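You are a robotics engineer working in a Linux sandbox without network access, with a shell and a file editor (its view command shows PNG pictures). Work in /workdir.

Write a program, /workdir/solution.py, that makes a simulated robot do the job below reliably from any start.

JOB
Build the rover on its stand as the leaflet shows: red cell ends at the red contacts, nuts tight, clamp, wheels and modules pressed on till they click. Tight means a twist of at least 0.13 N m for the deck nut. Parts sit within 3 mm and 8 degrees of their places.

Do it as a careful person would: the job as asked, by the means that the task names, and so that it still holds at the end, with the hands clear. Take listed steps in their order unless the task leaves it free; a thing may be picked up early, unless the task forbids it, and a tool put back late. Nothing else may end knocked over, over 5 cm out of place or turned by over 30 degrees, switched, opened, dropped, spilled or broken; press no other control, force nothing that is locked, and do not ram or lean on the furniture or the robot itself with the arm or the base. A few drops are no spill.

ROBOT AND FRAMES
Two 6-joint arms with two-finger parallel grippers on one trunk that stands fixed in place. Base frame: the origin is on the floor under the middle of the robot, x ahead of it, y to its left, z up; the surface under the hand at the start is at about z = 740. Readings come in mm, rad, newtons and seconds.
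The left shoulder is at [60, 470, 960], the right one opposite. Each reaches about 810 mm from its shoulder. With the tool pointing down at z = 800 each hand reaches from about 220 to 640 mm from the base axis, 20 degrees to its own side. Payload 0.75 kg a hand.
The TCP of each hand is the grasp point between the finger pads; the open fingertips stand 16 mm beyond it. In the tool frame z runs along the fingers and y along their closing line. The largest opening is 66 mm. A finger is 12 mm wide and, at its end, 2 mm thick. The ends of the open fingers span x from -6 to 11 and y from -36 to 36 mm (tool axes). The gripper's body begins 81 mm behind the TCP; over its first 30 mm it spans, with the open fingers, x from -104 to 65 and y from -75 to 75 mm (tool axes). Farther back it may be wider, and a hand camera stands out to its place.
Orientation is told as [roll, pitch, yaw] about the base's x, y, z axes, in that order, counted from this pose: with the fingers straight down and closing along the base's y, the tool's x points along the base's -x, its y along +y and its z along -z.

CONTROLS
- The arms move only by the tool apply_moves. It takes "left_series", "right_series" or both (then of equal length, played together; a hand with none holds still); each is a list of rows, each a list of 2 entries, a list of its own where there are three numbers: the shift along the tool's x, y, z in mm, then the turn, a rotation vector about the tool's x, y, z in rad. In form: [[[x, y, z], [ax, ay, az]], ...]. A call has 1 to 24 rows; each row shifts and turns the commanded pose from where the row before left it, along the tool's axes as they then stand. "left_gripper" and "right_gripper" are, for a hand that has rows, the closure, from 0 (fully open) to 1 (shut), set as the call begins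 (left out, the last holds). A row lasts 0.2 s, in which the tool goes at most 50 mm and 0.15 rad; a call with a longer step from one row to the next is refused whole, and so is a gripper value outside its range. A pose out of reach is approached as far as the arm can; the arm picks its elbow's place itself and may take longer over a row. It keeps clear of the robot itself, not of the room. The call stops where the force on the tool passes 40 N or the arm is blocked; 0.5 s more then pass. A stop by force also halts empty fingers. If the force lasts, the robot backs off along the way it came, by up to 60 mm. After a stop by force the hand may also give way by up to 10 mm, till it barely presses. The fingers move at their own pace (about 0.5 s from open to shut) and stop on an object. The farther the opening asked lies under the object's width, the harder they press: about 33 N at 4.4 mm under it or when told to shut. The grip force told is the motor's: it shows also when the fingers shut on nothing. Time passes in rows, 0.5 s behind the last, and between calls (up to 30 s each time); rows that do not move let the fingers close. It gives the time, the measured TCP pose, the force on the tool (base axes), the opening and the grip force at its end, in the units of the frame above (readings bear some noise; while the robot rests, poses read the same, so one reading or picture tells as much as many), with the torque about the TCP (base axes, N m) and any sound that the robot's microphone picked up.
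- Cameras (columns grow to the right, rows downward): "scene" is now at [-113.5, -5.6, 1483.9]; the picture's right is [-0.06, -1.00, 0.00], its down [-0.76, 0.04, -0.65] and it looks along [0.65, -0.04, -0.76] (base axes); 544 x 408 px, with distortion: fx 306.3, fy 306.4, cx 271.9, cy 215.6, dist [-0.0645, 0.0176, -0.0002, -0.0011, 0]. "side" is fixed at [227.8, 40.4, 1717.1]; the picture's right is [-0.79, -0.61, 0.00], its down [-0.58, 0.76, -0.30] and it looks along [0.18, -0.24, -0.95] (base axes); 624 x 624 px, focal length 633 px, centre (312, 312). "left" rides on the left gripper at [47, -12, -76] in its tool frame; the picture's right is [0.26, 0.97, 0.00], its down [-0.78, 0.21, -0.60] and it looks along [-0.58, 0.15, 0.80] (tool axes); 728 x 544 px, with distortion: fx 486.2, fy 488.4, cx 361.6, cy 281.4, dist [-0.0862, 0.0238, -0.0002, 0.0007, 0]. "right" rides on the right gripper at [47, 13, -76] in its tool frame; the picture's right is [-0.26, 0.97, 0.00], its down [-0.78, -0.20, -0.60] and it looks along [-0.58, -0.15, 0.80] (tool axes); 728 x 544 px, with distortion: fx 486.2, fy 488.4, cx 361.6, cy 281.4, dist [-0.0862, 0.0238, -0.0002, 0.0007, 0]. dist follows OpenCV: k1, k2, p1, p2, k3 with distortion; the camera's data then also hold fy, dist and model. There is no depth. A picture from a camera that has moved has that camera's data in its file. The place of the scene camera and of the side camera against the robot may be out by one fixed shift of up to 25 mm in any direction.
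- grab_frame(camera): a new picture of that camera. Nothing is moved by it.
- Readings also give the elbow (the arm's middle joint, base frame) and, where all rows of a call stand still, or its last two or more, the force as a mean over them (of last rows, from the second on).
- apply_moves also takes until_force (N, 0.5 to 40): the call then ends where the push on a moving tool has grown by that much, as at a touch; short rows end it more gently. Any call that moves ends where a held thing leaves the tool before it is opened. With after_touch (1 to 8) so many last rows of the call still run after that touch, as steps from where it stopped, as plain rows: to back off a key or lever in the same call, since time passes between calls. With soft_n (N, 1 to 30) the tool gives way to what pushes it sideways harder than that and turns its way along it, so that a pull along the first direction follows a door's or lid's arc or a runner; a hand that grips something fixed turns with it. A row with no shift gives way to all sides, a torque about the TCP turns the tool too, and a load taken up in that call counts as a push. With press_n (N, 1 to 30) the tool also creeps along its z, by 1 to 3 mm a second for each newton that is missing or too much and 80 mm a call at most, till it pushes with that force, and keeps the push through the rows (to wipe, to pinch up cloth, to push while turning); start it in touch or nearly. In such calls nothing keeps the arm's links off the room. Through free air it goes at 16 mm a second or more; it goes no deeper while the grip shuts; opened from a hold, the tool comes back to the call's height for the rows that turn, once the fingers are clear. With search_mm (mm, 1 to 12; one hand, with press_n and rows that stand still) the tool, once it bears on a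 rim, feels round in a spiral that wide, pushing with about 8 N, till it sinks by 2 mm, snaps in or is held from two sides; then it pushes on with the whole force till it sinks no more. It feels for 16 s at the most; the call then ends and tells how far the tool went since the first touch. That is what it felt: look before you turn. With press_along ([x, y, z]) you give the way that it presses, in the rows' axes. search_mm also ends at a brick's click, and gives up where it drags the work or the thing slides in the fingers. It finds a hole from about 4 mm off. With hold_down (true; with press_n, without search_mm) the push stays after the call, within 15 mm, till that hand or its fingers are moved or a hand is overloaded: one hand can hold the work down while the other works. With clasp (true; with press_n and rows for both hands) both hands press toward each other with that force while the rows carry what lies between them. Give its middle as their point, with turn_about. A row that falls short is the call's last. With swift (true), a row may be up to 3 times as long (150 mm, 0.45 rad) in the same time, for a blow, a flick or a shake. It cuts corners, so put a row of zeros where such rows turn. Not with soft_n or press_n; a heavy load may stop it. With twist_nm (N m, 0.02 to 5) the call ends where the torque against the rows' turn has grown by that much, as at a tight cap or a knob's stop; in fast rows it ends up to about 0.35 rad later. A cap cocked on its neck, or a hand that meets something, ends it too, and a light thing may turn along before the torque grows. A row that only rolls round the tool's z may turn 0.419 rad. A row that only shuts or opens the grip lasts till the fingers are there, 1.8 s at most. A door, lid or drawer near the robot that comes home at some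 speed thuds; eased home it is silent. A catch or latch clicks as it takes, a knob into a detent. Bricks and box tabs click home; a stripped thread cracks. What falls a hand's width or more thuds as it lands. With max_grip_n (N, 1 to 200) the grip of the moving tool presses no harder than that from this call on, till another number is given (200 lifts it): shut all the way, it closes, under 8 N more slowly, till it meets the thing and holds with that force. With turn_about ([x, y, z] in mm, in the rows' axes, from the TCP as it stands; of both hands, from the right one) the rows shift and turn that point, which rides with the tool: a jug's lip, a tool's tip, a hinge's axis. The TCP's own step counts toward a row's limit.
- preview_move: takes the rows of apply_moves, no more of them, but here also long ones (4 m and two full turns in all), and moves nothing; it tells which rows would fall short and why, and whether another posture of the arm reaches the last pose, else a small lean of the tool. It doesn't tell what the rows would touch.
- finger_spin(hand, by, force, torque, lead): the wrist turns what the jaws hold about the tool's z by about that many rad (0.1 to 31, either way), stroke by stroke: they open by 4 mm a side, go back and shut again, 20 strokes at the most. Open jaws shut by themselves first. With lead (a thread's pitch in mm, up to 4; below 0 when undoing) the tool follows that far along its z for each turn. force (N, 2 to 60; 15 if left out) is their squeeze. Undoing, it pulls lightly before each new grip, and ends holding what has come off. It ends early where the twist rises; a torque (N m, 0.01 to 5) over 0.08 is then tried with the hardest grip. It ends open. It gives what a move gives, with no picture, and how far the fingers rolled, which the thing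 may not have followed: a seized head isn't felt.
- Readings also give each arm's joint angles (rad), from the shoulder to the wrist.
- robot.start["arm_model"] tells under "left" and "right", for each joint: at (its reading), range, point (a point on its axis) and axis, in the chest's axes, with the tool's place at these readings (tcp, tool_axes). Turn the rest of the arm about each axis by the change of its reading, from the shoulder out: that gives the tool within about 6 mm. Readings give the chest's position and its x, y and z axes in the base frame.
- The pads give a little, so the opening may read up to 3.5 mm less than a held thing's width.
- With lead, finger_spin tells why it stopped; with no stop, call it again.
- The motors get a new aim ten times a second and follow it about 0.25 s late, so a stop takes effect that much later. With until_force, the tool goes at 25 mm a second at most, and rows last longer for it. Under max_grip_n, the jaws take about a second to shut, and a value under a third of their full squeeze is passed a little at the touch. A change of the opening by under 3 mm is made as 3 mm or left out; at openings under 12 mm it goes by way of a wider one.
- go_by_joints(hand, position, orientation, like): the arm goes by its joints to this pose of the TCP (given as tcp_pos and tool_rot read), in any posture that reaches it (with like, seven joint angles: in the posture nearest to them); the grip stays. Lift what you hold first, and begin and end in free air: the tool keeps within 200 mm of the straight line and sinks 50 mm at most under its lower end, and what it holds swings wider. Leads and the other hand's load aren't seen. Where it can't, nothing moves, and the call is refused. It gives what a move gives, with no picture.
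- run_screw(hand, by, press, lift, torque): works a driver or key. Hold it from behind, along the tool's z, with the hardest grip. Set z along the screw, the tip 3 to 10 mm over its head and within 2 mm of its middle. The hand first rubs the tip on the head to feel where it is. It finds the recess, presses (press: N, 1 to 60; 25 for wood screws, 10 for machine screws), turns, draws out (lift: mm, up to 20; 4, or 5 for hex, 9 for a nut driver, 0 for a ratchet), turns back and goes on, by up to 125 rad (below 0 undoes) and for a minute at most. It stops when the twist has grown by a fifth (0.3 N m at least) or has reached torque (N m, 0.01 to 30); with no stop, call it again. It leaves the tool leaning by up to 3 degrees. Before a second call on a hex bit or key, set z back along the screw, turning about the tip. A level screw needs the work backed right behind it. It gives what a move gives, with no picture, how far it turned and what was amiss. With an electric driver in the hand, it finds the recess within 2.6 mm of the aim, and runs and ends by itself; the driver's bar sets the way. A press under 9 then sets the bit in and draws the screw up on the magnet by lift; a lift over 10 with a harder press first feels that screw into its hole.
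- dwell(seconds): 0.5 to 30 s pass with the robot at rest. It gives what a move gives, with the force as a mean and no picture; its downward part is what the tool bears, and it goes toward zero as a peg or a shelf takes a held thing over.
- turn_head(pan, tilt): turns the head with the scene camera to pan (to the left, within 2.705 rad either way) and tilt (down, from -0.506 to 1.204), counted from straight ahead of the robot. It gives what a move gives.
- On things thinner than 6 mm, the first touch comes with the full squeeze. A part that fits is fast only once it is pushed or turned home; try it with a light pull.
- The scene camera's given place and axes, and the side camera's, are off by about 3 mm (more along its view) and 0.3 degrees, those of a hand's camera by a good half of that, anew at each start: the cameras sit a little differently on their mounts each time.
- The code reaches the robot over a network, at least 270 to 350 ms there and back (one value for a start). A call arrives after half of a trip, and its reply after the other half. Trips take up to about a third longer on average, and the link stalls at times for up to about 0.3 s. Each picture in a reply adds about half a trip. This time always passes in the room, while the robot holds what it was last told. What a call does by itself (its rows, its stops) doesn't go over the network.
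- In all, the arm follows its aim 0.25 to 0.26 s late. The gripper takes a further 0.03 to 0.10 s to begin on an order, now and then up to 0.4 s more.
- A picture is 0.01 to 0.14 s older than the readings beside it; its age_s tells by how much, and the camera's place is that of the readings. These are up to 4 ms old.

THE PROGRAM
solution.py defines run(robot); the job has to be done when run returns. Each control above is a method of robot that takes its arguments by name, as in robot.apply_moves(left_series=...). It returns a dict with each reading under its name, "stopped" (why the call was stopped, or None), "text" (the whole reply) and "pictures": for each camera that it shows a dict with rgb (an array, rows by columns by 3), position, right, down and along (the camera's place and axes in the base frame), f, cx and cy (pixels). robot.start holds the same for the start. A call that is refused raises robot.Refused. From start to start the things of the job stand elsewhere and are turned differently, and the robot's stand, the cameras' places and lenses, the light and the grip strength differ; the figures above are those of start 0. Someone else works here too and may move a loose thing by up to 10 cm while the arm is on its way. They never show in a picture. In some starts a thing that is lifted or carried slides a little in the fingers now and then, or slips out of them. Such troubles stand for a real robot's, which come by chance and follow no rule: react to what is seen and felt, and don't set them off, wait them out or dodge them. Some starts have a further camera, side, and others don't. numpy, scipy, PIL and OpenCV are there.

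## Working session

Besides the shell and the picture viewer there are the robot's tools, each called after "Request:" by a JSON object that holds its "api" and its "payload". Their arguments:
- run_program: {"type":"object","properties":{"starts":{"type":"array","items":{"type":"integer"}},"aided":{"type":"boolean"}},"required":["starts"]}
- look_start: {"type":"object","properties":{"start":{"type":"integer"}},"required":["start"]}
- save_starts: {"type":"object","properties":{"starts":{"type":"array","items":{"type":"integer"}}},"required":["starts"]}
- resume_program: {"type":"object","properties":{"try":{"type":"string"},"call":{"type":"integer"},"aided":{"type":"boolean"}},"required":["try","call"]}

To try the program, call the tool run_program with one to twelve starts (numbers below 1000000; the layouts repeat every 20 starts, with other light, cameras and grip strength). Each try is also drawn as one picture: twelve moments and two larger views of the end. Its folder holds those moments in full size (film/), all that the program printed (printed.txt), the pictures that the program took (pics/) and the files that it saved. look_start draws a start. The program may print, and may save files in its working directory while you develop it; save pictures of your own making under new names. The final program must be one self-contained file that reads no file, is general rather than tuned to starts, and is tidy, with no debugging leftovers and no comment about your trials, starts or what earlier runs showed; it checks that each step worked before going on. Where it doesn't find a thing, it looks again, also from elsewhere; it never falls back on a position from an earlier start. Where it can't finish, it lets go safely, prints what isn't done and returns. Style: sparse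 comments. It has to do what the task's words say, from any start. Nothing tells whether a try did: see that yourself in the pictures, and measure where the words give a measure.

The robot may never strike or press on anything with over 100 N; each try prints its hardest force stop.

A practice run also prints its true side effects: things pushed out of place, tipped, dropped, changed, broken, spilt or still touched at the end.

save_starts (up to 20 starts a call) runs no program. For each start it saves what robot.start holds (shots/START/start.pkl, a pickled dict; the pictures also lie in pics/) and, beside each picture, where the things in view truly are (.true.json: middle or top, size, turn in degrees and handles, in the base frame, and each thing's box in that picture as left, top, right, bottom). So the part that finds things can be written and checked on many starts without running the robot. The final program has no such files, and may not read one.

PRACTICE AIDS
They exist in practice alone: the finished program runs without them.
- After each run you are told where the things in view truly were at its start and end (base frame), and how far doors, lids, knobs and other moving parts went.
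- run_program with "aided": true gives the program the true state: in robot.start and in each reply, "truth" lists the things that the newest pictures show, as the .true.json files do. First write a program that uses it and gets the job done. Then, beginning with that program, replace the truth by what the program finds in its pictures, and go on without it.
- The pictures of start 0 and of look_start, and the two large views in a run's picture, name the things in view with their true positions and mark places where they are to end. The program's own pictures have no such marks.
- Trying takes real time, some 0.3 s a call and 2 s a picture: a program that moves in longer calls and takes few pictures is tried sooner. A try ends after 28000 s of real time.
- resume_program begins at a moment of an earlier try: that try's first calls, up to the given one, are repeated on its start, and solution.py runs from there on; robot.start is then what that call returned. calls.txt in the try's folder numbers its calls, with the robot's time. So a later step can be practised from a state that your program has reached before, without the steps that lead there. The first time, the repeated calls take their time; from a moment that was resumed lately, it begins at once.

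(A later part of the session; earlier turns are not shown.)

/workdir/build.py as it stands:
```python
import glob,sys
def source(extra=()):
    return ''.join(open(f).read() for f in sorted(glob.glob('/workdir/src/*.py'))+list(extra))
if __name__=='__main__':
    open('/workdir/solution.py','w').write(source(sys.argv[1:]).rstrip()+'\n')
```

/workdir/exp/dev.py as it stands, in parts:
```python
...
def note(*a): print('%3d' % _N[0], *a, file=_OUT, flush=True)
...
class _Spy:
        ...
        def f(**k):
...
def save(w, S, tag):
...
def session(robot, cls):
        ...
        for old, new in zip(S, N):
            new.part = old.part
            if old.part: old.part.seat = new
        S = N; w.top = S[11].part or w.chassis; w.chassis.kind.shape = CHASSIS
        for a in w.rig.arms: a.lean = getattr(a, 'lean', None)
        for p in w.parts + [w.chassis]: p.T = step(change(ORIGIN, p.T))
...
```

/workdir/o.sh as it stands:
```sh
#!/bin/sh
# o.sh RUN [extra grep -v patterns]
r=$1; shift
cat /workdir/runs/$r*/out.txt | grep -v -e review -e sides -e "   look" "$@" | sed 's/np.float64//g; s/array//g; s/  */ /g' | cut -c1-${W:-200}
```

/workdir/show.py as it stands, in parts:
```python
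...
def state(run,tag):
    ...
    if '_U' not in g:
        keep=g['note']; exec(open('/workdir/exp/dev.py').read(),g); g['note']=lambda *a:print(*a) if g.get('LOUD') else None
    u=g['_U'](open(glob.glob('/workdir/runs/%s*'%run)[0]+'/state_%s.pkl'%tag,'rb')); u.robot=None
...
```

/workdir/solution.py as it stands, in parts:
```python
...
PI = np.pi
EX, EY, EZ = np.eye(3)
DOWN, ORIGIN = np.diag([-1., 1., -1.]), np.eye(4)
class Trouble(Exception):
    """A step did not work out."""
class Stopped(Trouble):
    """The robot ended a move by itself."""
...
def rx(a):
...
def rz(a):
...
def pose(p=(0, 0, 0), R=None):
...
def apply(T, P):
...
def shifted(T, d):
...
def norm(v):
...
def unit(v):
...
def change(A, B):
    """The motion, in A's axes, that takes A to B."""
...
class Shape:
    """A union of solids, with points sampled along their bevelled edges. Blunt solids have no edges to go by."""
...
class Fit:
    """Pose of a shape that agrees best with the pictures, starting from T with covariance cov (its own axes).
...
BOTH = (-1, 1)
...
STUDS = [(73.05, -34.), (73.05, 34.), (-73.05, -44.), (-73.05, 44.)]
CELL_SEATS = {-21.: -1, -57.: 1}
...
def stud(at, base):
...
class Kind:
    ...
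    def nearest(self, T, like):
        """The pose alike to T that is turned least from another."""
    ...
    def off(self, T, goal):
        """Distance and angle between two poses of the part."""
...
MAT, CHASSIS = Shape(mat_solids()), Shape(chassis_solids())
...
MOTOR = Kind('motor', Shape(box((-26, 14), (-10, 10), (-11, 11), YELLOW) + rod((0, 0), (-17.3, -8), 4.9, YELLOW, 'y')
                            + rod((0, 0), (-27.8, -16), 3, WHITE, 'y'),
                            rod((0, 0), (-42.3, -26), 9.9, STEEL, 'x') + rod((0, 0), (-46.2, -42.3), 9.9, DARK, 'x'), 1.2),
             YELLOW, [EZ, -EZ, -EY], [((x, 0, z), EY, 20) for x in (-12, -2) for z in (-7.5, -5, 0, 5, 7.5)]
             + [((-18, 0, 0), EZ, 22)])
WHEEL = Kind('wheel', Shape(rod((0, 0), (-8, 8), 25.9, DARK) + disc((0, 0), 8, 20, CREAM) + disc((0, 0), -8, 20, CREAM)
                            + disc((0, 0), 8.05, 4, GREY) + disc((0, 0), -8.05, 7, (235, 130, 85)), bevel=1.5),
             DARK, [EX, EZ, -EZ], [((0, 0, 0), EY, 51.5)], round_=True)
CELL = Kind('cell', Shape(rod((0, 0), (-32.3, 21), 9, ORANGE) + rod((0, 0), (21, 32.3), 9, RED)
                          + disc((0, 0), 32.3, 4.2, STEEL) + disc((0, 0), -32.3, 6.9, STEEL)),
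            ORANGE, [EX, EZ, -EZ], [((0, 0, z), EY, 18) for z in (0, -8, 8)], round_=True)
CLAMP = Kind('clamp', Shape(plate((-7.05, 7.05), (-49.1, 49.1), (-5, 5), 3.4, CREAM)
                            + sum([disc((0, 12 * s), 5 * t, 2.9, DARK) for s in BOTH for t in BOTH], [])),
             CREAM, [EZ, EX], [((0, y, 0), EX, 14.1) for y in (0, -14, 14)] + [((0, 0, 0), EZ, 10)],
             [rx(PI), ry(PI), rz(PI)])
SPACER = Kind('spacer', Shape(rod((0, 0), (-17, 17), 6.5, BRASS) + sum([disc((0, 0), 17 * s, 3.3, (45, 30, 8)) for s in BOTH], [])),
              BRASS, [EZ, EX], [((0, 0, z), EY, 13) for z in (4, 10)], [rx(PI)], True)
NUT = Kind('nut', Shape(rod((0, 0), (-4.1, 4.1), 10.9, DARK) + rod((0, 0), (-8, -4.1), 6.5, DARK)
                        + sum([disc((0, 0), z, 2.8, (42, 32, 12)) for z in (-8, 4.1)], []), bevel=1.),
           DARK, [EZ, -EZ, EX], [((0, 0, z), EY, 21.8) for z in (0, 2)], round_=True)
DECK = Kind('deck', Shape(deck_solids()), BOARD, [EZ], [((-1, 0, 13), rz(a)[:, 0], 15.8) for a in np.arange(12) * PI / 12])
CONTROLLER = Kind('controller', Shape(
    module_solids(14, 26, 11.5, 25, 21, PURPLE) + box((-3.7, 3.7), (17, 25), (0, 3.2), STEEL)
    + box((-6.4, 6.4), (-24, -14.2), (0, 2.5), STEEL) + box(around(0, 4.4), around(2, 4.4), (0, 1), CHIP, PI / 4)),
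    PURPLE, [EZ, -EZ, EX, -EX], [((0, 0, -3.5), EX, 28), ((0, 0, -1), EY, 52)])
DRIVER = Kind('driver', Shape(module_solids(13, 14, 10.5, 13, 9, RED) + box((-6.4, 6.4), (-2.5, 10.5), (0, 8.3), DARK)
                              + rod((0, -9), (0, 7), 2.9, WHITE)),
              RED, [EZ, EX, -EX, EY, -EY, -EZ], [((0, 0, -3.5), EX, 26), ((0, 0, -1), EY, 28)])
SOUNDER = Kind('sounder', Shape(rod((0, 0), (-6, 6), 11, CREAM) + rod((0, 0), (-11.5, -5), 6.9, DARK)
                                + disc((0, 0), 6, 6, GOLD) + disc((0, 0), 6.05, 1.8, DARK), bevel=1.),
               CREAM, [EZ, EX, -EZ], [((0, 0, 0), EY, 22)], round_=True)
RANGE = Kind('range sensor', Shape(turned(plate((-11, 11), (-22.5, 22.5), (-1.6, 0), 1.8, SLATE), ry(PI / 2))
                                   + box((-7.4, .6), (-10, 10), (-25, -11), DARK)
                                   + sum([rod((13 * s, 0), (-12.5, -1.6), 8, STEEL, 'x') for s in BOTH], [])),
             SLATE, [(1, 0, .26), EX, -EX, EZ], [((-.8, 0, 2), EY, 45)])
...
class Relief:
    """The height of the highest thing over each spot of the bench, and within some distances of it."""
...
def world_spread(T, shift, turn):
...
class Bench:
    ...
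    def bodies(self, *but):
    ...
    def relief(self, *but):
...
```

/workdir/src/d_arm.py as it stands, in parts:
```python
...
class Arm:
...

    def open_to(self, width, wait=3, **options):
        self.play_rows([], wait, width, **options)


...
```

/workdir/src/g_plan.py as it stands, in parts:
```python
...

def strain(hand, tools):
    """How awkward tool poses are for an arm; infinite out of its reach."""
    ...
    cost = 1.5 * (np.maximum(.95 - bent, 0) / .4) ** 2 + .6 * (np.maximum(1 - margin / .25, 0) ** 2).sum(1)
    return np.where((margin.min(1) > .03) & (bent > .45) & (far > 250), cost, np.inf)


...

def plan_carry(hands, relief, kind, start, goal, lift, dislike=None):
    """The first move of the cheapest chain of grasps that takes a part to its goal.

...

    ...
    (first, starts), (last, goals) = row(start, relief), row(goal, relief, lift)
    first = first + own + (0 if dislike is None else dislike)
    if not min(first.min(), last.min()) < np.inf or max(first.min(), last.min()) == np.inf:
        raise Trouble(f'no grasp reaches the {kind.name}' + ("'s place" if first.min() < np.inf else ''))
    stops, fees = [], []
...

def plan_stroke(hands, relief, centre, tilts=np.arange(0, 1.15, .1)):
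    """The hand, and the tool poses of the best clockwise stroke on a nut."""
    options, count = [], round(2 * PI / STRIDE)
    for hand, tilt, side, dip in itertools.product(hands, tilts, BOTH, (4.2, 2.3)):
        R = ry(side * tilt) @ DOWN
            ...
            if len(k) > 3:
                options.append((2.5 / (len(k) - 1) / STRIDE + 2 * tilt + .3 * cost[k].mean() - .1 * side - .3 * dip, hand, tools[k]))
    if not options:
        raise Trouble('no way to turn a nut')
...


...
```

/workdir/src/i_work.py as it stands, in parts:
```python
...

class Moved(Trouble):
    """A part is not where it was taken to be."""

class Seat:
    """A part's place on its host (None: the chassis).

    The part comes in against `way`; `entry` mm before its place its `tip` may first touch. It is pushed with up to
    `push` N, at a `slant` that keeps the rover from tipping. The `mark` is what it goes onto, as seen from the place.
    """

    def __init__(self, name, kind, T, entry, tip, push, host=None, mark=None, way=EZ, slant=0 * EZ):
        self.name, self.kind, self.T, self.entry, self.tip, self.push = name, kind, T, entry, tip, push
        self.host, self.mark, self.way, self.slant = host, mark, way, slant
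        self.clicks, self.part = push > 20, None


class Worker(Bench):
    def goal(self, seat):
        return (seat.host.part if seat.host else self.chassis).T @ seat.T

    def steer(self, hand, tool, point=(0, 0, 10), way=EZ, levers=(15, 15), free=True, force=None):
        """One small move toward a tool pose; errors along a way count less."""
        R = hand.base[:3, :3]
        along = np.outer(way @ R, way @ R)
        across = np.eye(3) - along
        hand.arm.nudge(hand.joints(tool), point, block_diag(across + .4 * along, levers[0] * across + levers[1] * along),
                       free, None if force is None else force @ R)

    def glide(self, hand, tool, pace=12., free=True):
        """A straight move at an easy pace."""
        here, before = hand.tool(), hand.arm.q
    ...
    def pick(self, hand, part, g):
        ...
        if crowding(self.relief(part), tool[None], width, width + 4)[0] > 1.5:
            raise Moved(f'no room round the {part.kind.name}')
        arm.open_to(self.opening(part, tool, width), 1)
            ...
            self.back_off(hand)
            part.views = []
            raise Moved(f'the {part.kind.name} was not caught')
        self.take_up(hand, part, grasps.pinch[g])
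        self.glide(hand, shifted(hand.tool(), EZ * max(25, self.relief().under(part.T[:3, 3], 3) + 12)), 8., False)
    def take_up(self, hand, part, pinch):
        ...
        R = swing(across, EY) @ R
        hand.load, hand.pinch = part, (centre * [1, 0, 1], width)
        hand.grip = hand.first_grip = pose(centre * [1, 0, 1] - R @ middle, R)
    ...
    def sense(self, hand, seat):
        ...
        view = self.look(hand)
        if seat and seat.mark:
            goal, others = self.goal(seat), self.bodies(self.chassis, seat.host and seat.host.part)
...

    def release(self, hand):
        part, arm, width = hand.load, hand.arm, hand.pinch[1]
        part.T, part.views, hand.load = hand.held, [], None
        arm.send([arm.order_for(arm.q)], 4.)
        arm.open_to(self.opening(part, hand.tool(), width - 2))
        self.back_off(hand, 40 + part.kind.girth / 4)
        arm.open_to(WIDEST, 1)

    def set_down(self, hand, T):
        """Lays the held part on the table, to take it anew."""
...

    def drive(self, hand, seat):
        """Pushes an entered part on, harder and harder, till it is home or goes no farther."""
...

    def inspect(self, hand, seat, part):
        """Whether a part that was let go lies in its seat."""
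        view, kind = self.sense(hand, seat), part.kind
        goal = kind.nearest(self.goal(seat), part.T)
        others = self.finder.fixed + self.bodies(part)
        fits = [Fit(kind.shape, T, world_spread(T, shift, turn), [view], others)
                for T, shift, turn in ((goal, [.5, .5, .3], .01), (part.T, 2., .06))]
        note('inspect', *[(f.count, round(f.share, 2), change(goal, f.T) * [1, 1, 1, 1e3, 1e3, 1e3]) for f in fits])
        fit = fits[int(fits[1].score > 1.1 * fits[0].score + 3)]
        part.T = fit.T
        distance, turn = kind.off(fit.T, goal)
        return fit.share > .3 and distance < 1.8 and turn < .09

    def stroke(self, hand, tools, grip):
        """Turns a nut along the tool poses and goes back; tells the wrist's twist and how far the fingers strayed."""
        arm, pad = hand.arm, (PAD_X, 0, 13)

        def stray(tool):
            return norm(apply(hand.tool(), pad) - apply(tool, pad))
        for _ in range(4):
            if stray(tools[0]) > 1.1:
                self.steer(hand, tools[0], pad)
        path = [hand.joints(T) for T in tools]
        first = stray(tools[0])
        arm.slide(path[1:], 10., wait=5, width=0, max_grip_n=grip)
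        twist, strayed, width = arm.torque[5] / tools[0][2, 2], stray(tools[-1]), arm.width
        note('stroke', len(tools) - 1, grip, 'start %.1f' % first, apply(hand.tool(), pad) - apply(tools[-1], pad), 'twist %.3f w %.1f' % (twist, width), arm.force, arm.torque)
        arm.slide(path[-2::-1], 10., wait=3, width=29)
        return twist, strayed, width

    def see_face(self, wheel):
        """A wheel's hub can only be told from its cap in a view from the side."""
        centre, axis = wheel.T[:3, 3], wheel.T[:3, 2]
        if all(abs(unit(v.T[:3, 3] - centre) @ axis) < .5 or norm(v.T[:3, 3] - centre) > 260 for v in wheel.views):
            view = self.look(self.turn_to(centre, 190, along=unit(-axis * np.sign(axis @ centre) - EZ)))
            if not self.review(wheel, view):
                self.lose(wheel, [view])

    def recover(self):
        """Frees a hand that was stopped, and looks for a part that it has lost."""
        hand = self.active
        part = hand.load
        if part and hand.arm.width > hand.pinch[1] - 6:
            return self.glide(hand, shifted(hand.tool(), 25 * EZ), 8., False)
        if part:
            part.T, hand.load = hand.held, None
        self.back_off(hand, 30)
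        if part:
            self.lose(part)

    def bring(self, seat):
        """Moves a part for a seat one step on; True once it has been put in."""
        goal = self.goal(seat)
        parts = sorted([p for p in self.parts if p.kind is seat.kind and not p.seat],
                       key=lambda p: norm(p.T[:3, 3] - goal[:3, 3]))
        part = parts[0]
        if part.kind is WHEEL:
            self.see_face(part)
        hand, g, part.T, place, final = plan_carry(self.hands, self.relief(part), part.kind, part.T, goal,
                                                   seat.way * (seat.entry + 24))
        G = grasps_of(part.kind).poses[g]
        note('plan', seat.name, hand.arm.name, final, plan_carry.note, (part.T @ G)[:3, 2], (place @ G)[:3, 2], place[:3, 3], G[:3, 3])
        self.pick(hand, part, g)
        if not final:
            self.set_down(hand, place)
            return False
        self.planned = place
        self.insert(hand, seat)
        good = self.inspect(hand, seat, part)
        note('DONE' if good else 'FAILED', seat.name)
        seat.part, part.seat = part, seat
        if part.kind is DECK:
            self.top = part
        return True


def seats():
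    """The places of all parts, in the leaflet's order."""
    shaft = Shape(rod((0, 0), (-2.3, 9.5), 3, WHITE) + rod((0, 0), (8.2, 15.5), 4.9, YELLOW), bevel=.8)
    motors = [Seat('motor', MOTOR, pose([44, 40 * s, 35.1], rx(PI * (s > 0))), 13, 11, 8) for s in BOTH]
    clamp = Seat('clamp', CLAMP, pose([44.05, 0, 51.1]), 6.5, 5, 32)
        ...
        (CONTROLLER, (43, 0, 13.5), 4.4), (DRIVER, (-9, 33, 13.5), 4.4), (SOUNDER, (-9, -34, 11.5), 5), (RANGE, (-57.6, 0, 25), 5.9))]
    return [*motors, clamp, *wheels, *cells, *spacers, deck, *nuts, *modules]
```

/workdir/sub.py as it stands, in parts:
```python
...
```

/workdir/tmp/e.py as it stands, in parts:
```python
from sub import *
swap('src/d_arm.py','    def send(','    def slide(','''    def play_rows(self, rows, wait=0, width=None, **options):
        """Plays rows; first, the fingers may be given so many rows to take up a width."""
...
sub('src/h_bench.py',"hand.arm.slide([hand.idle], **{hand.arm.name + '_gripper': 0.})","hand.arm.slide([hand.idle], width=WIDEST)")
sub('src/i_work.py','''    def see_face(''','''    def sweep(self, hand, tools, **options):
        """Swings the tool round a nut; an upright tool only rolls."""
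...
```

View /workdir/runs/024_start9/film.png

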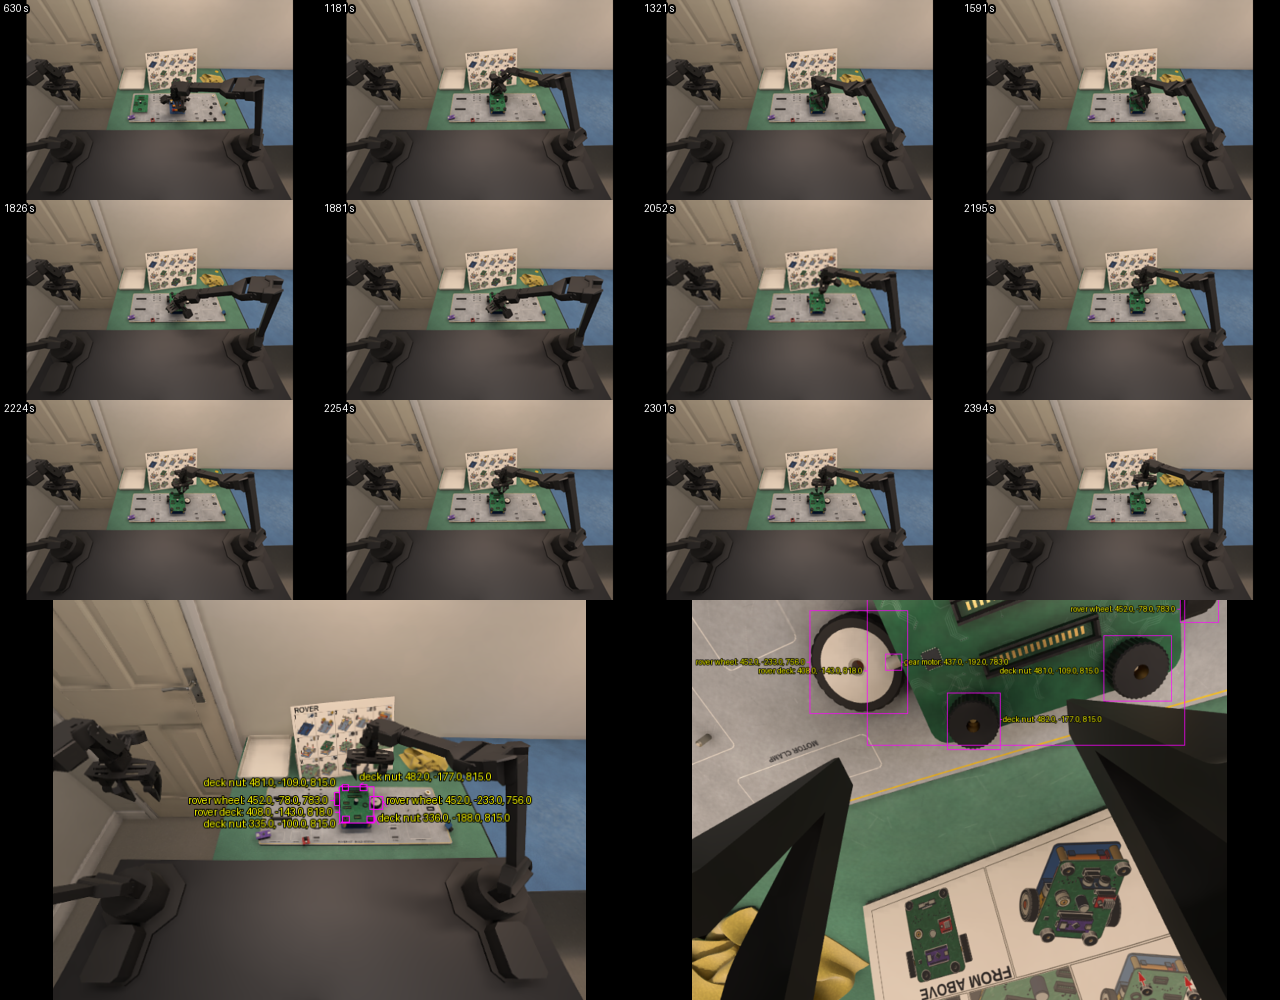

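```bash
cd /workdir
cat > tmp/ed.py <<'E'
from sub import *
sub('src/g_plan.py','lift, dislike=None):','lift, shunned=()):')
sub('src/g_plan.py','''    first = first + own + (0 if dislike is None else dislike)
    if not min(first.min(), last.min()) < np.inf or max(first.min(), last.min()) == np.inf:
''','''    first, turns = first + own, (starts @ np.tile(grasps.poses, (len(hands), 1, 1)))[:, :3, :3]
    for tool in shunned:
        first += 2 * np.exp(6 * ((turns * tool[:3, :3]).sum((1, 2)) - 3))
    if max(first.min(), last.min()) == np.inf:
''')
sub('src/g_plan.py','def plan_stroke(hands, relief, centre, tilts=np.arange(0, 1.15, .1)):','def plan_stroke(hands, relief, centre):')
sub('src/g_plan.py','itertools.product(hands, tilts, BOTH','itertools.product(hands, np.arange(0, 1.15, .1), BOTH')
sub('src/g_plan.py','''    """The hand, and the tool poses of the best clockwise stroke on a nut."""''','''    """The hand, and the tool poses about a nut's centre, of the best clockwise stroke."""''')
sub('src/g_plan.py',"hand, tools[k]))\n    if not options","hand,\n                                pose(-centre) @ tools[k]))\n    if not options")
swap('src/i_work.py','class Seat:','    def steer','''class Seat:
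    """A part's place on its host (None: the chassis).

    The part comes in against `way`; `entry` mm before its place its `tip` may first touch. It is pushed with up to
    `push` N, at a `slant` that keeps the rover from tipping. The `mark` is what it goes onto, as seen from the place.
    A nut stands `proud` of its place by the thread that is still to be run down.
    """

    def __init__(self, kind, T, entry, tip, push, host=None, mark=None, way=EZ, slant=0 * EZ):
        self.kind, self.T, self.entry, self.tip, self.push = kind, T, entry, tip, push
        self.host, self.mark, self.way, self.slant = host, mark, way, slant
        self.clicks = push > 20
        self.empty()

    def empty(self):
        self.part, self.done, self.proud = None, False, THREAD * (self.kind is NUT)


class Worker(Bench):
    def __init__(self, rig):
        super().__init__(rig)
        self.shunned, self.planned, self.stuck = [], None, None

    def goal(self, seat):
        return (seat.host.part if seat.host else self.chassis).T @ shifted(seat.T, seat.proud * EZ)

''')
sub('src/i_work.py','class Moved(Trouble):','THREAD, LEAD = 5., .8 / 2 / PI\n\n\nclass Moved(Trouble):')
sub('src/i_work.py',"        if seat and seat.mark:","        if seat and seat.mark and not seat.part:")
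sub('src/i_work.py',"        hand.load, hand.pinch = part, (centre * [1, 0, 1], width)","        hand.load, hand.pinch = part, (centre * [1, 0, 1], width)")
swap('src/i_work.py','    def release(','    def set_down','''    def release(self, hand):
        part, arm, width = hand.load, hand.arm, hand.pinch[1]
        part.T, part.views, hand.load = hand.held, [], None
        arm.ease()
        arm.open_to(self.opening(part, hand.tool(), width - 2))
        self.back_off(hand, 40 + part.kind.girth / 4)
        arm.open_to(WIDEST, 1)

''')
sub('src/d_arm.py',"    def open_to(","    def ease(self):\n        self.send([self.order_for(self.q)], 4.)\n\n    def open_to(")
swap('src/i_work.py','    def drive(','    def inspect','''    def home(self, hand, seat, clicks, slack):
        return self.rig.clicks > clicks if seat.clicks else self.tip(hand, seat)[1] < slack

    def drive(self, hand, seat, clicks):
        """Pushes an entered part on, harder and harder, till it is home or goes no farther."""
        _, height, aside = self.tip(hand, seat)
        force = 0.
        if height > 14:
            self.glide(hand, self.over(hand, seat, 7), 6., False)
            height = self.tip(hand, seat)[1]
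        while force < 2 * seat.push and height > -7 and norm(self.tip(hand, seat)[2]) < 5:
            if self.home(hand, seat, clicks, .8) or force and hand.base[:3, :3] @ hand.arm.force @ seat.way > seat.push:
                break
            before, advance = height, np.clip(height + .3, 1, 3)
            try:
                height = self.line_up(hand, seat, height - advance, aside / 2, False, force * (seat.slant - seat.way))
            except Stopped:
                break
            if before - height < .3 * advance or height < 0:
                force += max(1.5, seat.push / 7)
        if force:
            hand.arm.ease()

    def insert(self, hand, seat):
        """Puts the held part into its seat; draws it out and tries anew while it doesn't go home."""
        self.go(hand, self.over(hand, seat, seat.entry + 24) @ pose([-10 * (seat.kind is NUT), 0, 0]), 35.)
        clicks, width = self.rig.clicks, hand.pinch[1]
        for _ in range(3):
            self.sense(hand, seat)
            tool = self.over(hand, seat, 0)[None]
            if strain(hand, tool, -.02)[0] == np.inf or crowding(self.relief(), tool, width, width)[0] > 3:
                note('awkward', strain(hand, tool, -.02), crowding(self.relief(), tool, width, width))
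                return False
            self.glide(hand, self.over(hand, seat, seat.entry + 10))
            for _ in range(2 * self.enter(hand, seat)):
                self.drive(hand, seat, clicks)
                self.sense(hand, seat)
                note('seated', self.rig.clicks > clicks, self.tip(hand, seat)[1:])
                if self.home(hand, seat, clicks, 1.7):
                    return True
            self.glide(hand, shifted(hand.tool(), seat.way * (seat.entry + 18 - self.tip(hand, seat)[1])), 6., False)
        return False

''')
sub('src/g_plan.py','def strain(hand, tools):','def strain(hand, tools, spare=.03):')
sub('src/g_plan.py','(margin.min(1) > .03) & (bent > .45)','(margin.min(1) > spare) & (bent > .36 + 3 * spare)')
swap('src/i_work.py','    def inspect(','    def see_face','''    def inspect(self, hand, seat, part):
        """Whether a part that was let go lies in its seat."""
        view, kind = self.sense(hand, seat), part.kind
        goal = kind.nearest(self.goal(seat), part.T)
        others = self.finder.fixed + self.bodies(part)
        fits = [Fit(kind.shape, T, world_spread(T, shift, turn), [view], others)
                for T, shift, turn in ((goal, [.5, .5, .3], .01), (part.T, 2., .06))]
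        note('inspect', *[(f.count, round(f.share, 2), change(goal, f.T) * [1, 1, 1, 1e3, 1e3, 1e3]) for f in fits])
        fit = fits[int(fits[1].score > 1.3 * fits[0].score + 5)]
        part.T = fit.T
        distance, turn = kind.off(fit.T, goal)
        return fit.share > .18 and distance < 2.5 and turn < .12

    def confirm(self, hand, seat, part):
        """Looks at a seat, if need be from other sides too, till its part is seen in it."""
        for k in range(3):
            if k:
                hand = self.turn_to(self.goal(seat)[:3, 3], 170, along=unit(rz(2.5 * k) @ [.35, 0, -1] - seat.way))
            if self.inspect(hand, seat, part):
                return True
        return False

    def stroke(self, hand, tools, grip):
        """Turns a nut along the tool poses and goes back; tells the twist that the wrist has felt."""
        arm, pad = hand.arm, (PAD_X, 0, 13)

        def stray(tool):
            return norm(apply(hand.tool(), pad) - apply(tool, pad))
        for _ in range(4):
            if stray(tools[0]) > 1.1:
                self.steer(hand, tools[0], pad)
        path = [hand.joints(T) for T in tools]
        arm.slide(path[1:], 10., wait=5, width=0, max_grip_n=grip)
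        twist, held = arm.torque[5] / tools[0][2, 2], stray(tools[-1]) < 6 and 18.5 < arm.width < 24
        note('stroke', len(tools) - 1, grip, apply(hand.tool(), pad) - apply(tools[-1], pad), 'twist %.3f w %.1f' % (twist, arm.width), arm.force)
        if not held:
            arm.open_to(34)
            raise Stopped('the fingers came off the nut')
        arm.slide(path[-2::-1], 10., wait=3, width=29)
        return twist

    def screw_down(self, seat):
        """Runs a nut down with a light grip. Then tightens it in short strokes, till a firm grip slips on it."""
        part = seat.part
        hand, tools = plan_stroke(self.hands, self.relief(part), self.goal(seat)[:3, 3] - seat.proud * EZ)
        note('stroke plan', hand.arm.name, len(tools), tools[0][:3, 2])
        self.use(hand)
        hand.arm.open_to(WIDEST, 1)
        self.go(hand, pose(self.goal(seat)[:3, 3] + 30 * EZ) @ tools[0])
        self.gauge(hand, seat)
        tools = pose(self.goal(seat)[:3, 3] - seat.proud * EZ) @ tools
        hand.arm.open_to(29, 1)
        self.glide(hand, shifted(tools[0], (seat.proud + 7) * EZ))
        self.glide(hand, shifted(tools[0], seat.proud * EZ), 5.)
        while seat.proud > .25:
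            heights = [h for h in seat.proud - LEAD * STRIDE * np.arange(len(tools)) if h > .2]
            self.stroke(hand, [shifted(T, EZ * max(h - 1, 0)) for T, h in zip(tools, heights)], 8)
            seat.proud, part.T = heights[-1], self.goal(seat)
        twists = []
        while len(twists) < 24 and (len(twists) < 6 or np.median(twists[-3:]) < .15):
            twists.append(self.stroke(hand, tools[:5], 23))
        seat.proud, part.T = 0., self.goal(seat)
        self.back_off(hand, 35)
        hand.arm.open_to(WIDEST, 1)
        self.gauge(hand, seat)
        seat.done = not seat.proud and np.median(twists[-3:]) > .1

    def gauge(self, hand, seat):
        """Sees that a nut is on its stud, and about as high as reckoned."""
        part, goal = seat.part, self.goal(seat)
        fit = Fit(NUT.shape, goal, world_spread(goal, [.4, .4, 2], .01), [self.look(hand)], self.finder.fixed + self.bodies(part))
        higher = fit.T[2, 3] - goal[2, 3]
        note('gauge', fit.count, '%.2f' % fit.share, fit.T[:3, 3] - goal[:3, 3])
        if fit.share < .2:
            self.recheck(hand, seat)
            raise Moved('the nut was not seen from there')
        if abs(higher) > 2:
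            seat.proud = float(np.clip(seat.proud + higher - 1, 0, THREAD))

    def recheck(self, hand, seat):
        """Empties a seat whose part is not seen in it any more."""
        part = seat.part
        if not self.confirm(hand, seat, part):
            seat.empty()
            part.seat = None
            self.lose(part)

''')
swap('src/i_work.py','    def recover(','def seats','''    def recover(self):
        """Frees a hand that was stopped; puts back what it holds, or looks for what it has lost."""
        hand, way, self.stuck = self.active, self.stuck.way, None
        part = hand.load
        if part and hand.arm.width > hand.pinch[1] - 6:
            near = norm(hand.held[:3, 3] - self.planned[:3, 3]) < 25
            self.glide(hand, shifted(hand.tool(), 25 * (way if near else EZ)), 8., False)
            return self.set_down(hand, part.T)
        if part:
            part.T, hand.load = hand.held, None
        hand.arm.open_to(max(hand.arm.width, 20) + 6)
        self.back_off(hand, 30)
        if part:
            self.lose(part)

    def choose(self, seat):
        """The nearest part for a seat that can be brought there, and the plan for it."""
        goal, why = self.goal(seat), Trouble(f'no {seat.kind.name} is to be seen')
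        if all(p.seat for p in self.parts if p.kind is seat.kind):
            self.survey(seat.kind)
        for part in sorted([p for p in self.parts if p.kind is seat.kind and not p.seat],
                           key=lambda p: norm(p.T[:3, 3] - goal[:3, 3])):
            if part.kind is WHEEL:
                self.see_face(part)
            try:
                return part, plan_carry(self.hands, self.relief(part), part.kind, part.T, goal,
                                        seat.way * (seat.entry + 24), self.shunned)
            except Trouble as trouble:
                why = trouble
        raise why

    def bring(self, seat):
        """Moves a part one step on toward a seat."""
        part, (hand, g, start, self.planned, final) = self.choose(seat)
        part.T, G = start, grasps_of(part.kind).poses[g]
        note('plan', part.kind.name, hand.arm.name, final, plan_carry.note, (part.T @ G)[:3, 2], (self.planned @ G)[:3, 2], self.planned[:3, 3], G[:3, 3])
        self.pick(hand, part, g)
        if not final:
            return self.set_down(hand, self.planned)
        if not self.insert(hand, seat):
            self.shunned.append(start @ G)
            return self.set_down(hand, part.T)
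        self.release(hand)
        seat.part, part.seat = part, seat
        self.recheck(hand, seat)
        seat.done = not seat.proud
        if part.kind is DECK:
            self.top = part
        self.finder.ground = self.relief(*[p for p in self.parts if not p.seat], bare=True)

    def fill(self, seat):
        self.shunned = []
        for _ in range(12):
            try:
                if self.stuck:
                    self.recover()
                self.screw_down(seat) if seat.part else self.bring(seat)
            except (Trouble, np.linalg.LinAlgError) as why:
                print(f'{seat.kind.name}: {why}')
                note('TROUBLE', why)
                self.stuck = seat if isinstance(why, Stopped) or self.active.load else None
            if seat.done:
                return note('DONE', seat.kind.name)
        raise Trouble(f'the {seat.kind.name} could not be fitted')


''')
swap('src/i_work.py','    motors = [Seat','    return [*motors','''    motors = [Seat(MOTOR, pose([44, 40 * s, 35.1], rx(PI * (s > 0))), 13, 11, 8) for s in BOTH]
    clamp = Seat(CLAMP, pose([44.05, 0, 51.1]), 6.5, 5, 32)
    wheels = [Seat(WHEEL, pose([0, -25.5, 0], rx(-PI / 2)), 10.3, 8, 30, motor, shaft, s * EY, -.3 * EZ)
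              for s, motor in zip(BOTH, motors)]
    cells = [Seat(CELL, pose([x, 0, 33.1], rx(-red * PI / 2)), 15, 9, 9) for x, red in CELL_SEATS.items()]
    spacers = [Seat(SPACER, pose([*at, 41.1]), 42.5, 17, 5, mark=Shape(stud((0, 0), 41.1))) for at in STUDS]
    deck = Seat(DECK, pose([0, 0, 60.1]), 8.5, 2, 8)
    nuts = [Seat(NUT, pose([*at, 68.1]), 2.2, 8, 3, mark=Shape(stud((0, 0), 68.1 + THREAD))) for at in STUDS]
    modules = [Seat(kind, pose(at), entry, at[2], 32, deck, slant=.25 * EX * (kind is RANGE)) for kind, at, entry in (
        (CONTROLLER, (43, 0, 13.5), 4.4), (DRIVER, (-9, 33, 13.5), 4.4), (SOUNDER, (-9, -34, 11.5), 5),
        (RANGE, (-57.6, 0, 25), 5.9))]
''')
sub('src/i_work.py',"""            part.views = []
            raise Moved(f'the {part.kind.name} was not caught')""","""            part.views = []
            self.shunned.append(tool)
            raise Moved(f'the {part.kind.name} was not caught')""")
sub('src/i_work.py',"""            raise Moved(f'no room round""","""            self.shunned.append(tool)
            raise Moved(f'no room round""")
sub('src/i_work.py',"self.finder.ground = self.relief(*[p for p in self.parts if not p.seat], bare=True)","self.finder.ground = Relief([(MAT, ORIGIN)] + self.bodies(*[p for p in self.parts if not p.seat]))")
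sub('exp/dev.py',"""            new.part = old.part
""","""            new.part = old.part; new.done = getattr(old, 'done', bool(old.part)); new.proud = getattr(old, 'proud', new.proud)
""")
sub('exp/dev.py',"        for a in w.rig.arms:","        w.shunned, w.stuck = [], None\n        for a in w.rig.arms:")
E
python3 - <<'E'
import sys; sys.path.insert(0,'/workdir'); exec(open('/workdir/tmp/ed.py').read())
E
cat > exp/r1.py <<'E'
def run(robot):
    try:
        w, S, cfg = session(robot, Worker)
        for i in cfg.get('steps', range(20)):
            try: w.fill(S[i])
            except Trouble as e:
                note('GAVE UP', e)
                if not cfg.get('goon'): break
            save(w, S, i)
        for h in w.hands: w.rest(h)
    except Exception: note(traceback.format_exc())
E
echo '{"resume":["020_start9","9"],"steps":[10,11,16,17,18,19],"goon":1}' > exp/cfg.json
python3 build.py exp/dev.py exp/r1.py; python3 -m pyflakes solution.py 2>&1 | head; python3 -c "
import ast;ast.parse(open('/workdir/solution.py').read())"
```

```text
python3.13: No module named pyflakes
```

Request:
{"api": "resume_program", "payload": {"try": "020_start9", "call": 398, "aided": true}}

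```text
start 9: the program ran to its end; ended at 1006 s after 232 calls; force stops 0; side effects: none; picture: runs/025_start9/film.png
truly, at the start (base frame, mm): gear motor middle [396.0, 9.0, 759.0], turned 167.0 degrees; rover cell middle [476.0, 10.0, 757.0], turned 13.0 degrees; gear motor middle [396.0, -289.0, 759.0], turned 13.0 degrees; rover cell middle [516.0, 10.0, 757.0], turned -167.0 degrees; deck spacer middle [535.0, -352.0, 765.0], turned -50.0 degrees; deck spacer middle [421.0, -536.0, 757.0], turned 98.0 degrees; deck spacer middle [497.0, -356.0, 765.0], turned -162.0 degrees; deck spacer middle [398.0, -500.0, 757.0], turned -52.0 degrees; rover deck middle [433.0, 135.0, 772.0], turned -90.0 degrees; rover wheel middle [322.0, 2.0, 774.0], turned 69.0 degrees; rover wheel middle [322.0, -282.0, 774.0], turned 114.0 degrees; motor clamp middle [516.0, -281.0, 753.0], turned -49.0 degrees; deck nut middle [338.0, -389.0, 754.0], turned 6.0 degrees; deck nut middle [393.0, -408.0, 754.0], turned -38.0 degrees; deck nut middle [277.0, -333.0, 754.0], turned 11.0 degrees; deck nut middle [290.0, -409.0, 754.0], turned 85.0 degrees
truly, at the end (base frame, mm): gear motor middle [440.0, -90.0, 783.0], turned 90.0 degrees; rover cell middle [390.0, -139.0, 781.0], turned -180.0 degrees; gear motor middle [441.0, -189.0, 783.0], turned 90.0 degrees; rover cell middle [354.0, -140.0, 781.0], turned 0.0 degrees; deck spacer middle [485.0, -105.0, 789.0], turned -5.0 degrees; deck spacer middle [339.0, -96.0, 789.0], turned 41.0 degrees; deck spacer middle [486.0, -173.0, 789.0], turned -131.0 degrees; deck spacer middle [340.0, -184.0, 789.0], turned 158.0 degrees; rover deck middle [413.0, -139.0, 818.0], turned -90.0 degrees; rover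 wheel middle [456.0, -74.0, 783.0], turned 175.0 degrees; rover wheel middle [457.0, -207.0, 782.0], turned 61.0 degrees; motor clamp middle [456.0, -140.0, 799.0], turned 90.0 degrees; deck nut middle [339.0, -389.0, 754.0], turned 6.0 degrees; deck nut middle [394.0, -408.0, 754.0], turned -38.0 degrees; deck nut middle [278.0, -333.0, 754.0], turned 11.0 degrees; deck nut middle [291.0, -409.0, 754.0], turned 85.0 degrees
```

```bash
cd /workdir; W=170 ./o.sh 025 | awk '/saved 11/{p=1} p' | head -150
```

```text
466 == saved 11 call 466 real 62 cpu 9
466 plan controller left False ((4.6198118040921745), 1) [-0.33 -0.09 -0.94] [ 0.34 -0. -0.94] [-33. 144. 13.5] [-6.52 0. 7.27]
475 at grasp [-0.12 0.13 0.48 -0. 0. 0. ] [0.9 0. 1.4]
476 width 50.9 52
480 load 178 0.68 0.68 [ 0.57 0.46 0.07 -0.04 -0.15 -0.21] [ 0.62 0.45 -0.01 -0.04 1.19 -0.36]
489 plan controller right True ((0.31924652243173857), 0) [ 0.34 -0. -0.94] [ 0.34 -0. -0.94] [44.11 -0.49 73.96] [-6.52 0. 7.27]
499 at grasp [ 0.57 0.17 0.2 -0. -0. -0. ] [-2.9 -4.3 1.7]
500 width 50.9 52
503 load 182 0.64 0.65 [-0.12 0.07 -0.02 0.01 -1.51 -0.15] [-0.15 0.07 0.03 0.09 -9.55 0.33]
505 to 10.9 0 11.43 [ 0.21 -0.1 0. ] [1. 0.2 1.8]
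506 load 182 0.62 0.63 [-0.11 0.07 -0.05 -0.05 -1.44 -0.11] [-0.13 0.06 -0.03 -0.18 -8.07 0.18]
507 to 8.4 0 8.72 [0.2 0.5 0. ] [0.5 0.4 0.8]
508 to 6.1 0 7.12 [-0.2 0.15 0. ] [-0.6 0.3 0.9]
509 to 3.9 0 3.97 [-0.29 0.25 0. ] [-1.5 -0.4 1.5]
510 to 1.4 0 2.79 [0.09 0.64 0. ] [-3.3 -1.2 9.3]
511 to 1.3 0.0 2.78 [-0.07 0.67 0. ] [-5. -3.7 7.3]
512 to 1.3 0.7 2.79 [0.02 0.72 0. ] [-3.7 -0.6 7. ]
513 to 1.3 1.4 2.69 [0.02 0.75 0. ] [-4.2 -1.9 10.7]
514 to 1.2 2.1 2.81 [-0.1 0.8 0. ] [-2.7 -1.8 10.2]
515 to 1.3 2.1 2.68 [-0.34 0.8 0. ] [-5.5 -3.8 9.3]
516 to 1.2 2.1 2.60 [-0.22 0.93 0. ] [-3.7 -1.7 10.8]
517 to 1.1 2.1 0.95 [-0.13 1.05 0. ] [1.8 3.6 7.4]
518 to -0.3 0.0 1.00 [-0.22 1.1 0. ] [-3.3 -1. 7.5]
519 to -0.3 4.6 0.79 [-0.22 1.09 0. ] [-1.7 -0.6 12.6]
520 to -0.3 9.1 0.68 [-0.17 1.14 0. ] [-1.4 -1. 15.1]
521 >> apply_moves None ['heard: snap']
521 to -0.3 13.7 -0.17 [-0.37 0.7 0. ] [-0.8 -0.2 17.6]
523 load 182 0.60 0.62 [-0.11 0.07 -0.13 -0.17 -1.6 0.16] [ -0.09 0.08 -0.16 -0.47 -10.31 0.56]
523 seated True ((0.17685465430629677), ([ 0.06, -0.01, 0. ]))
528 inspect (237, (0.66), ([-0.01, -0.06, 0.08, 0.91, -0.82, 3.41])) (247, (0.64), ([-0.01, -0.07, 0.17, 0.84, -2.66, 3.57]))
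528 DONE controller
528 == saved 16 call 528 real 126 cpu 17
528 plan driver right True ((1.2478490854335524), 0) [ 0.17 0.04 -0.98] [-0. 0.17 -0.99] [-7.96 32.44 73.81] [ 0. -5.51 8.73]
537 at grasp [ 0.53 -0.42 -0.02 -0. 0. -0. ] [-1.7 -4.9 1.7]
538 width 25.0 26
542 load 166 0.46 0.47 [ 0.3 0.06 -0.02 -0.31 -1.38 0.09] [ 0.42 0.09 -0.28 -1.43 -1.85 -0.19]
544 to 10.9 0 11.17 [ 0.14 -0.56 0. ] [1. 0.7 2.2]
545 load 165 0.50 0.50 [ 0.31 0.04 -0.04 -0.38 -2.14 -0.17] [ 0.44 0.08 -0.27 -1.39 -1.92 -1.06]
546 to 8.4 0 7.76 [ 0.55 -0.76 0. ] [0.3 1.3 1.6]
547 to 6.1 0 6.76 [-0.08 -0.74 0. ] [0. 0. 0.2]
548 to 3.9 0 3.96 [-0.01 1.64 0. ] [-2.3 -1.6 2.2]
549 to 1.4 0 3.94 [0.31 2.41 0. ] [-3.4 -3.8 4.4]
550 to 2.4 0.0 3.75 [0.54 2.29 0. ] [ 0.8 -0.6 10. ]
551 to 2.3 0.7 2.99 [0.08 1.19 0. ] [ 0.5 1. -0.1]
552 to 1.5 1.4 1.27 [-0.2 0.29 0. ] [-4.9 -3.6 2.1]
553 to -0.3 0.0 1.52 [0.08 1.02 0. ] [-3.3 -1.9 2.2]
554 to -0.3 4.6 1.28 [0.18 1.45 0. ] [-2.2 -2.8 8.9]
555 to -0.3 9.1 1.02 [0.28 1.4 0. ] [ 0.8 1.8 14.1]
556 >> apply_moves None ['heard: snap']
556 to -0.3 13.7 0.01 [-0.1 1.39 0. ] [ 1.3 1.6 20.5]
558 load 164 0.53 0.55 [ 0.28 0.03 -0.03 -0.47 -2.36 0.6 ] [ 0.35 0.04 -0.16 -1.59 -3.16 1.36]
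558 seated True ((0.49746964653556347), ([-0.03, 0.04, 0. ]))
563 inspect (196, (0.62), ([ 0.04, -0.07, 0.26, 0.45, 3.28, 1.47])) (193, (0.67), ([ 0.12, 0. , 1.06, 0.29, 10.79, -0.1 ]))
563 DONE driver
563 == saved 17 call 563 real 167 cpu 22
563 plan sounder right True ((0.9563552007608995), 0) [-0.15 0.09 -0.98] [ 0. 0.17 -0.99] [ -7.65 -33.44 72.07] [ 5.51 0. 12.23]
572 at grasp [ 0.24 -0.29 0.72 0. -0. -0. ] [ 0.9 -0.5 2.6]
573 width 20.5 22
576 load 91 0.48 0.55 [ 0.79 0.24 0.79 0.06 -9.1 0.01] [ 0.29 0.1 1.95 -0.39 -14.48 -0.07]
578 to 11.5 0 11.71 [-0.85 0.12 0. ] [-3.3 -2.9 0.3]
579 load 90 0.50 0.60 [ 0.8 0.19 0.86 0.33 -9.41 0.06] [ 0.18 0.04 2.29 0.06 -11.01 0.02]
580 to 9.0 0 9.22 [-0.82 0.14 0. ] [-3.3 -2.7 1.7]
581 to 6.7 0 6.99 [-0.09 0.52 0. ] [-2.4 -1.3 0.3]
582 to 4.5 0 6.41 [2.23 1.04 0. ] [-0.2 0.7 11. ]
583 to 2.0 0 6.31 [2.28 1.12 0. ] [ 0.3 0.6 12.3]
584 to 4.8 0.0 5.48 [0.84 0.28 0. ] [-3.8 -3.1 0.2]
585 to 4.0 0.7 5.36 [0.69 0.04 0. ] [-1. -1.5 0.3]
586 to 3.9 1.4 5.10 [0.5 0.2 0. ] [-2.5 -0.6 2.8]
587 to 3.6 2.1 2.61 [-0.35 0.74 0. ] [-1.7 -0.6 4.4]
588 to 1.1 2.1 2.41 [-0. 0.84 0. ] [1. 0.9 9.7]
589 to -0.3 0.0 2.73 [0.48 0.98 0. ] [-7. -4.7 7. ]
590 to -0.3 4.6 2.43 [0.5 0.97 0. ] [-6.8 -6. 14.2]
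591 >> apply_moves None ['heard: snap']
591 to -0.3 9.1 1.26 [0.19 0.62 0. ] [-4.6 -3.9 17. ]
593 load 92 0.50 0.65 [ 1.01 0.24 0.89 -0.01 -1.04 -0. ] [ -0.01 -0.02 2.61 0.11 -15.16 0.03]
593 seated True ((1.8707454581884235), ([0.33, 0.72, 0. ]))
598 inspect (119, (0.55), ([ 0.04, 0.07, 0.02, -1.66, -1.81, -0. ])) (111, (0.66), ([ 0.29, -0.11, 0.06, -43.93, -57.99, 0.1 ]))
598 DONE sounder
598 == saved 18 call 598 real 206 cpu 24
598 plan range sensor right True ((2.166439505416131), 0) [-0.64 -0.18 -0.75] [-0.5 -0.01 -0.87] [-56.39 0.47 85.41] [ 1.34 -0. 12.31]
607 at grasp [ 0.51 0.6 0.18 0. 0. -0. ] [0.1 0.1 4. ]
608 width 43.8 45
611 load 181 0.49 0.50 [ 0.01 0.04 0.23 -0.44 -7.6 1.48] [-0.07 0. 0.45 -0.53 -8.53 3.17]
613 to 12.4 0 11.24 [-0.75 -0.81 0. ] [1. 0.6 1.5]
614 load 167 0.43 0.43 [ 0.04 0.02 0.18 -0.39 -1.08 1.53] [-0.64 -0.11 1.52 -1.47 25.97 3.87]
615 to 9.9 0 9.56 [-0.73 -0.67 0. ] [-4. -3.5 0.3]
616 to 7.6 0 7.26 [-0.07 -0.33 0. ] [-0.9 -0.2 1.7]
617 to 5.4 0 5.34 [ 0.16 -0.01 0. ] [-0.1 0.1 1.4]
618 to 2.9 0 3.01 [-0.55 0.11 0. ] [0.6 0.7 1.7]
619 to 0.0 0.0 2.14 [-0.66 0.01 0. ] [ 0.1 -0.1 5.2]
620 to -0.3 4.7 1.64 [-0.62 0.26 0. ] [ 0.3 -0.5 12.3]
621 >> apply_moves None ['heard: snap']
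621 to -0.3 9.4 0.36 [-0.55 0.32 0. ] [ 0.1 0.2 18.1]
623 load 146 0.39 0.45 [-0.07 0.01 0.21 -0.64 -4.07 1.11] [-1.03 -0.35 2.09 -0.89 25.73 2.91]
623 seated True ((0.4339800444638584), ([ 0.32, -0.01, 0. ]))
628 inspect (203, (0.61), ([-0.1 , -0.18, 0.11, 3.4 , -2.15, 0.27])) (205, (0.61), ([-0.04, -0.19, 0.16, 6.15, -2.46, -2.81]))
628 DONE range sensor
628 == saved 19 call 628 real 241 cpu 30
```

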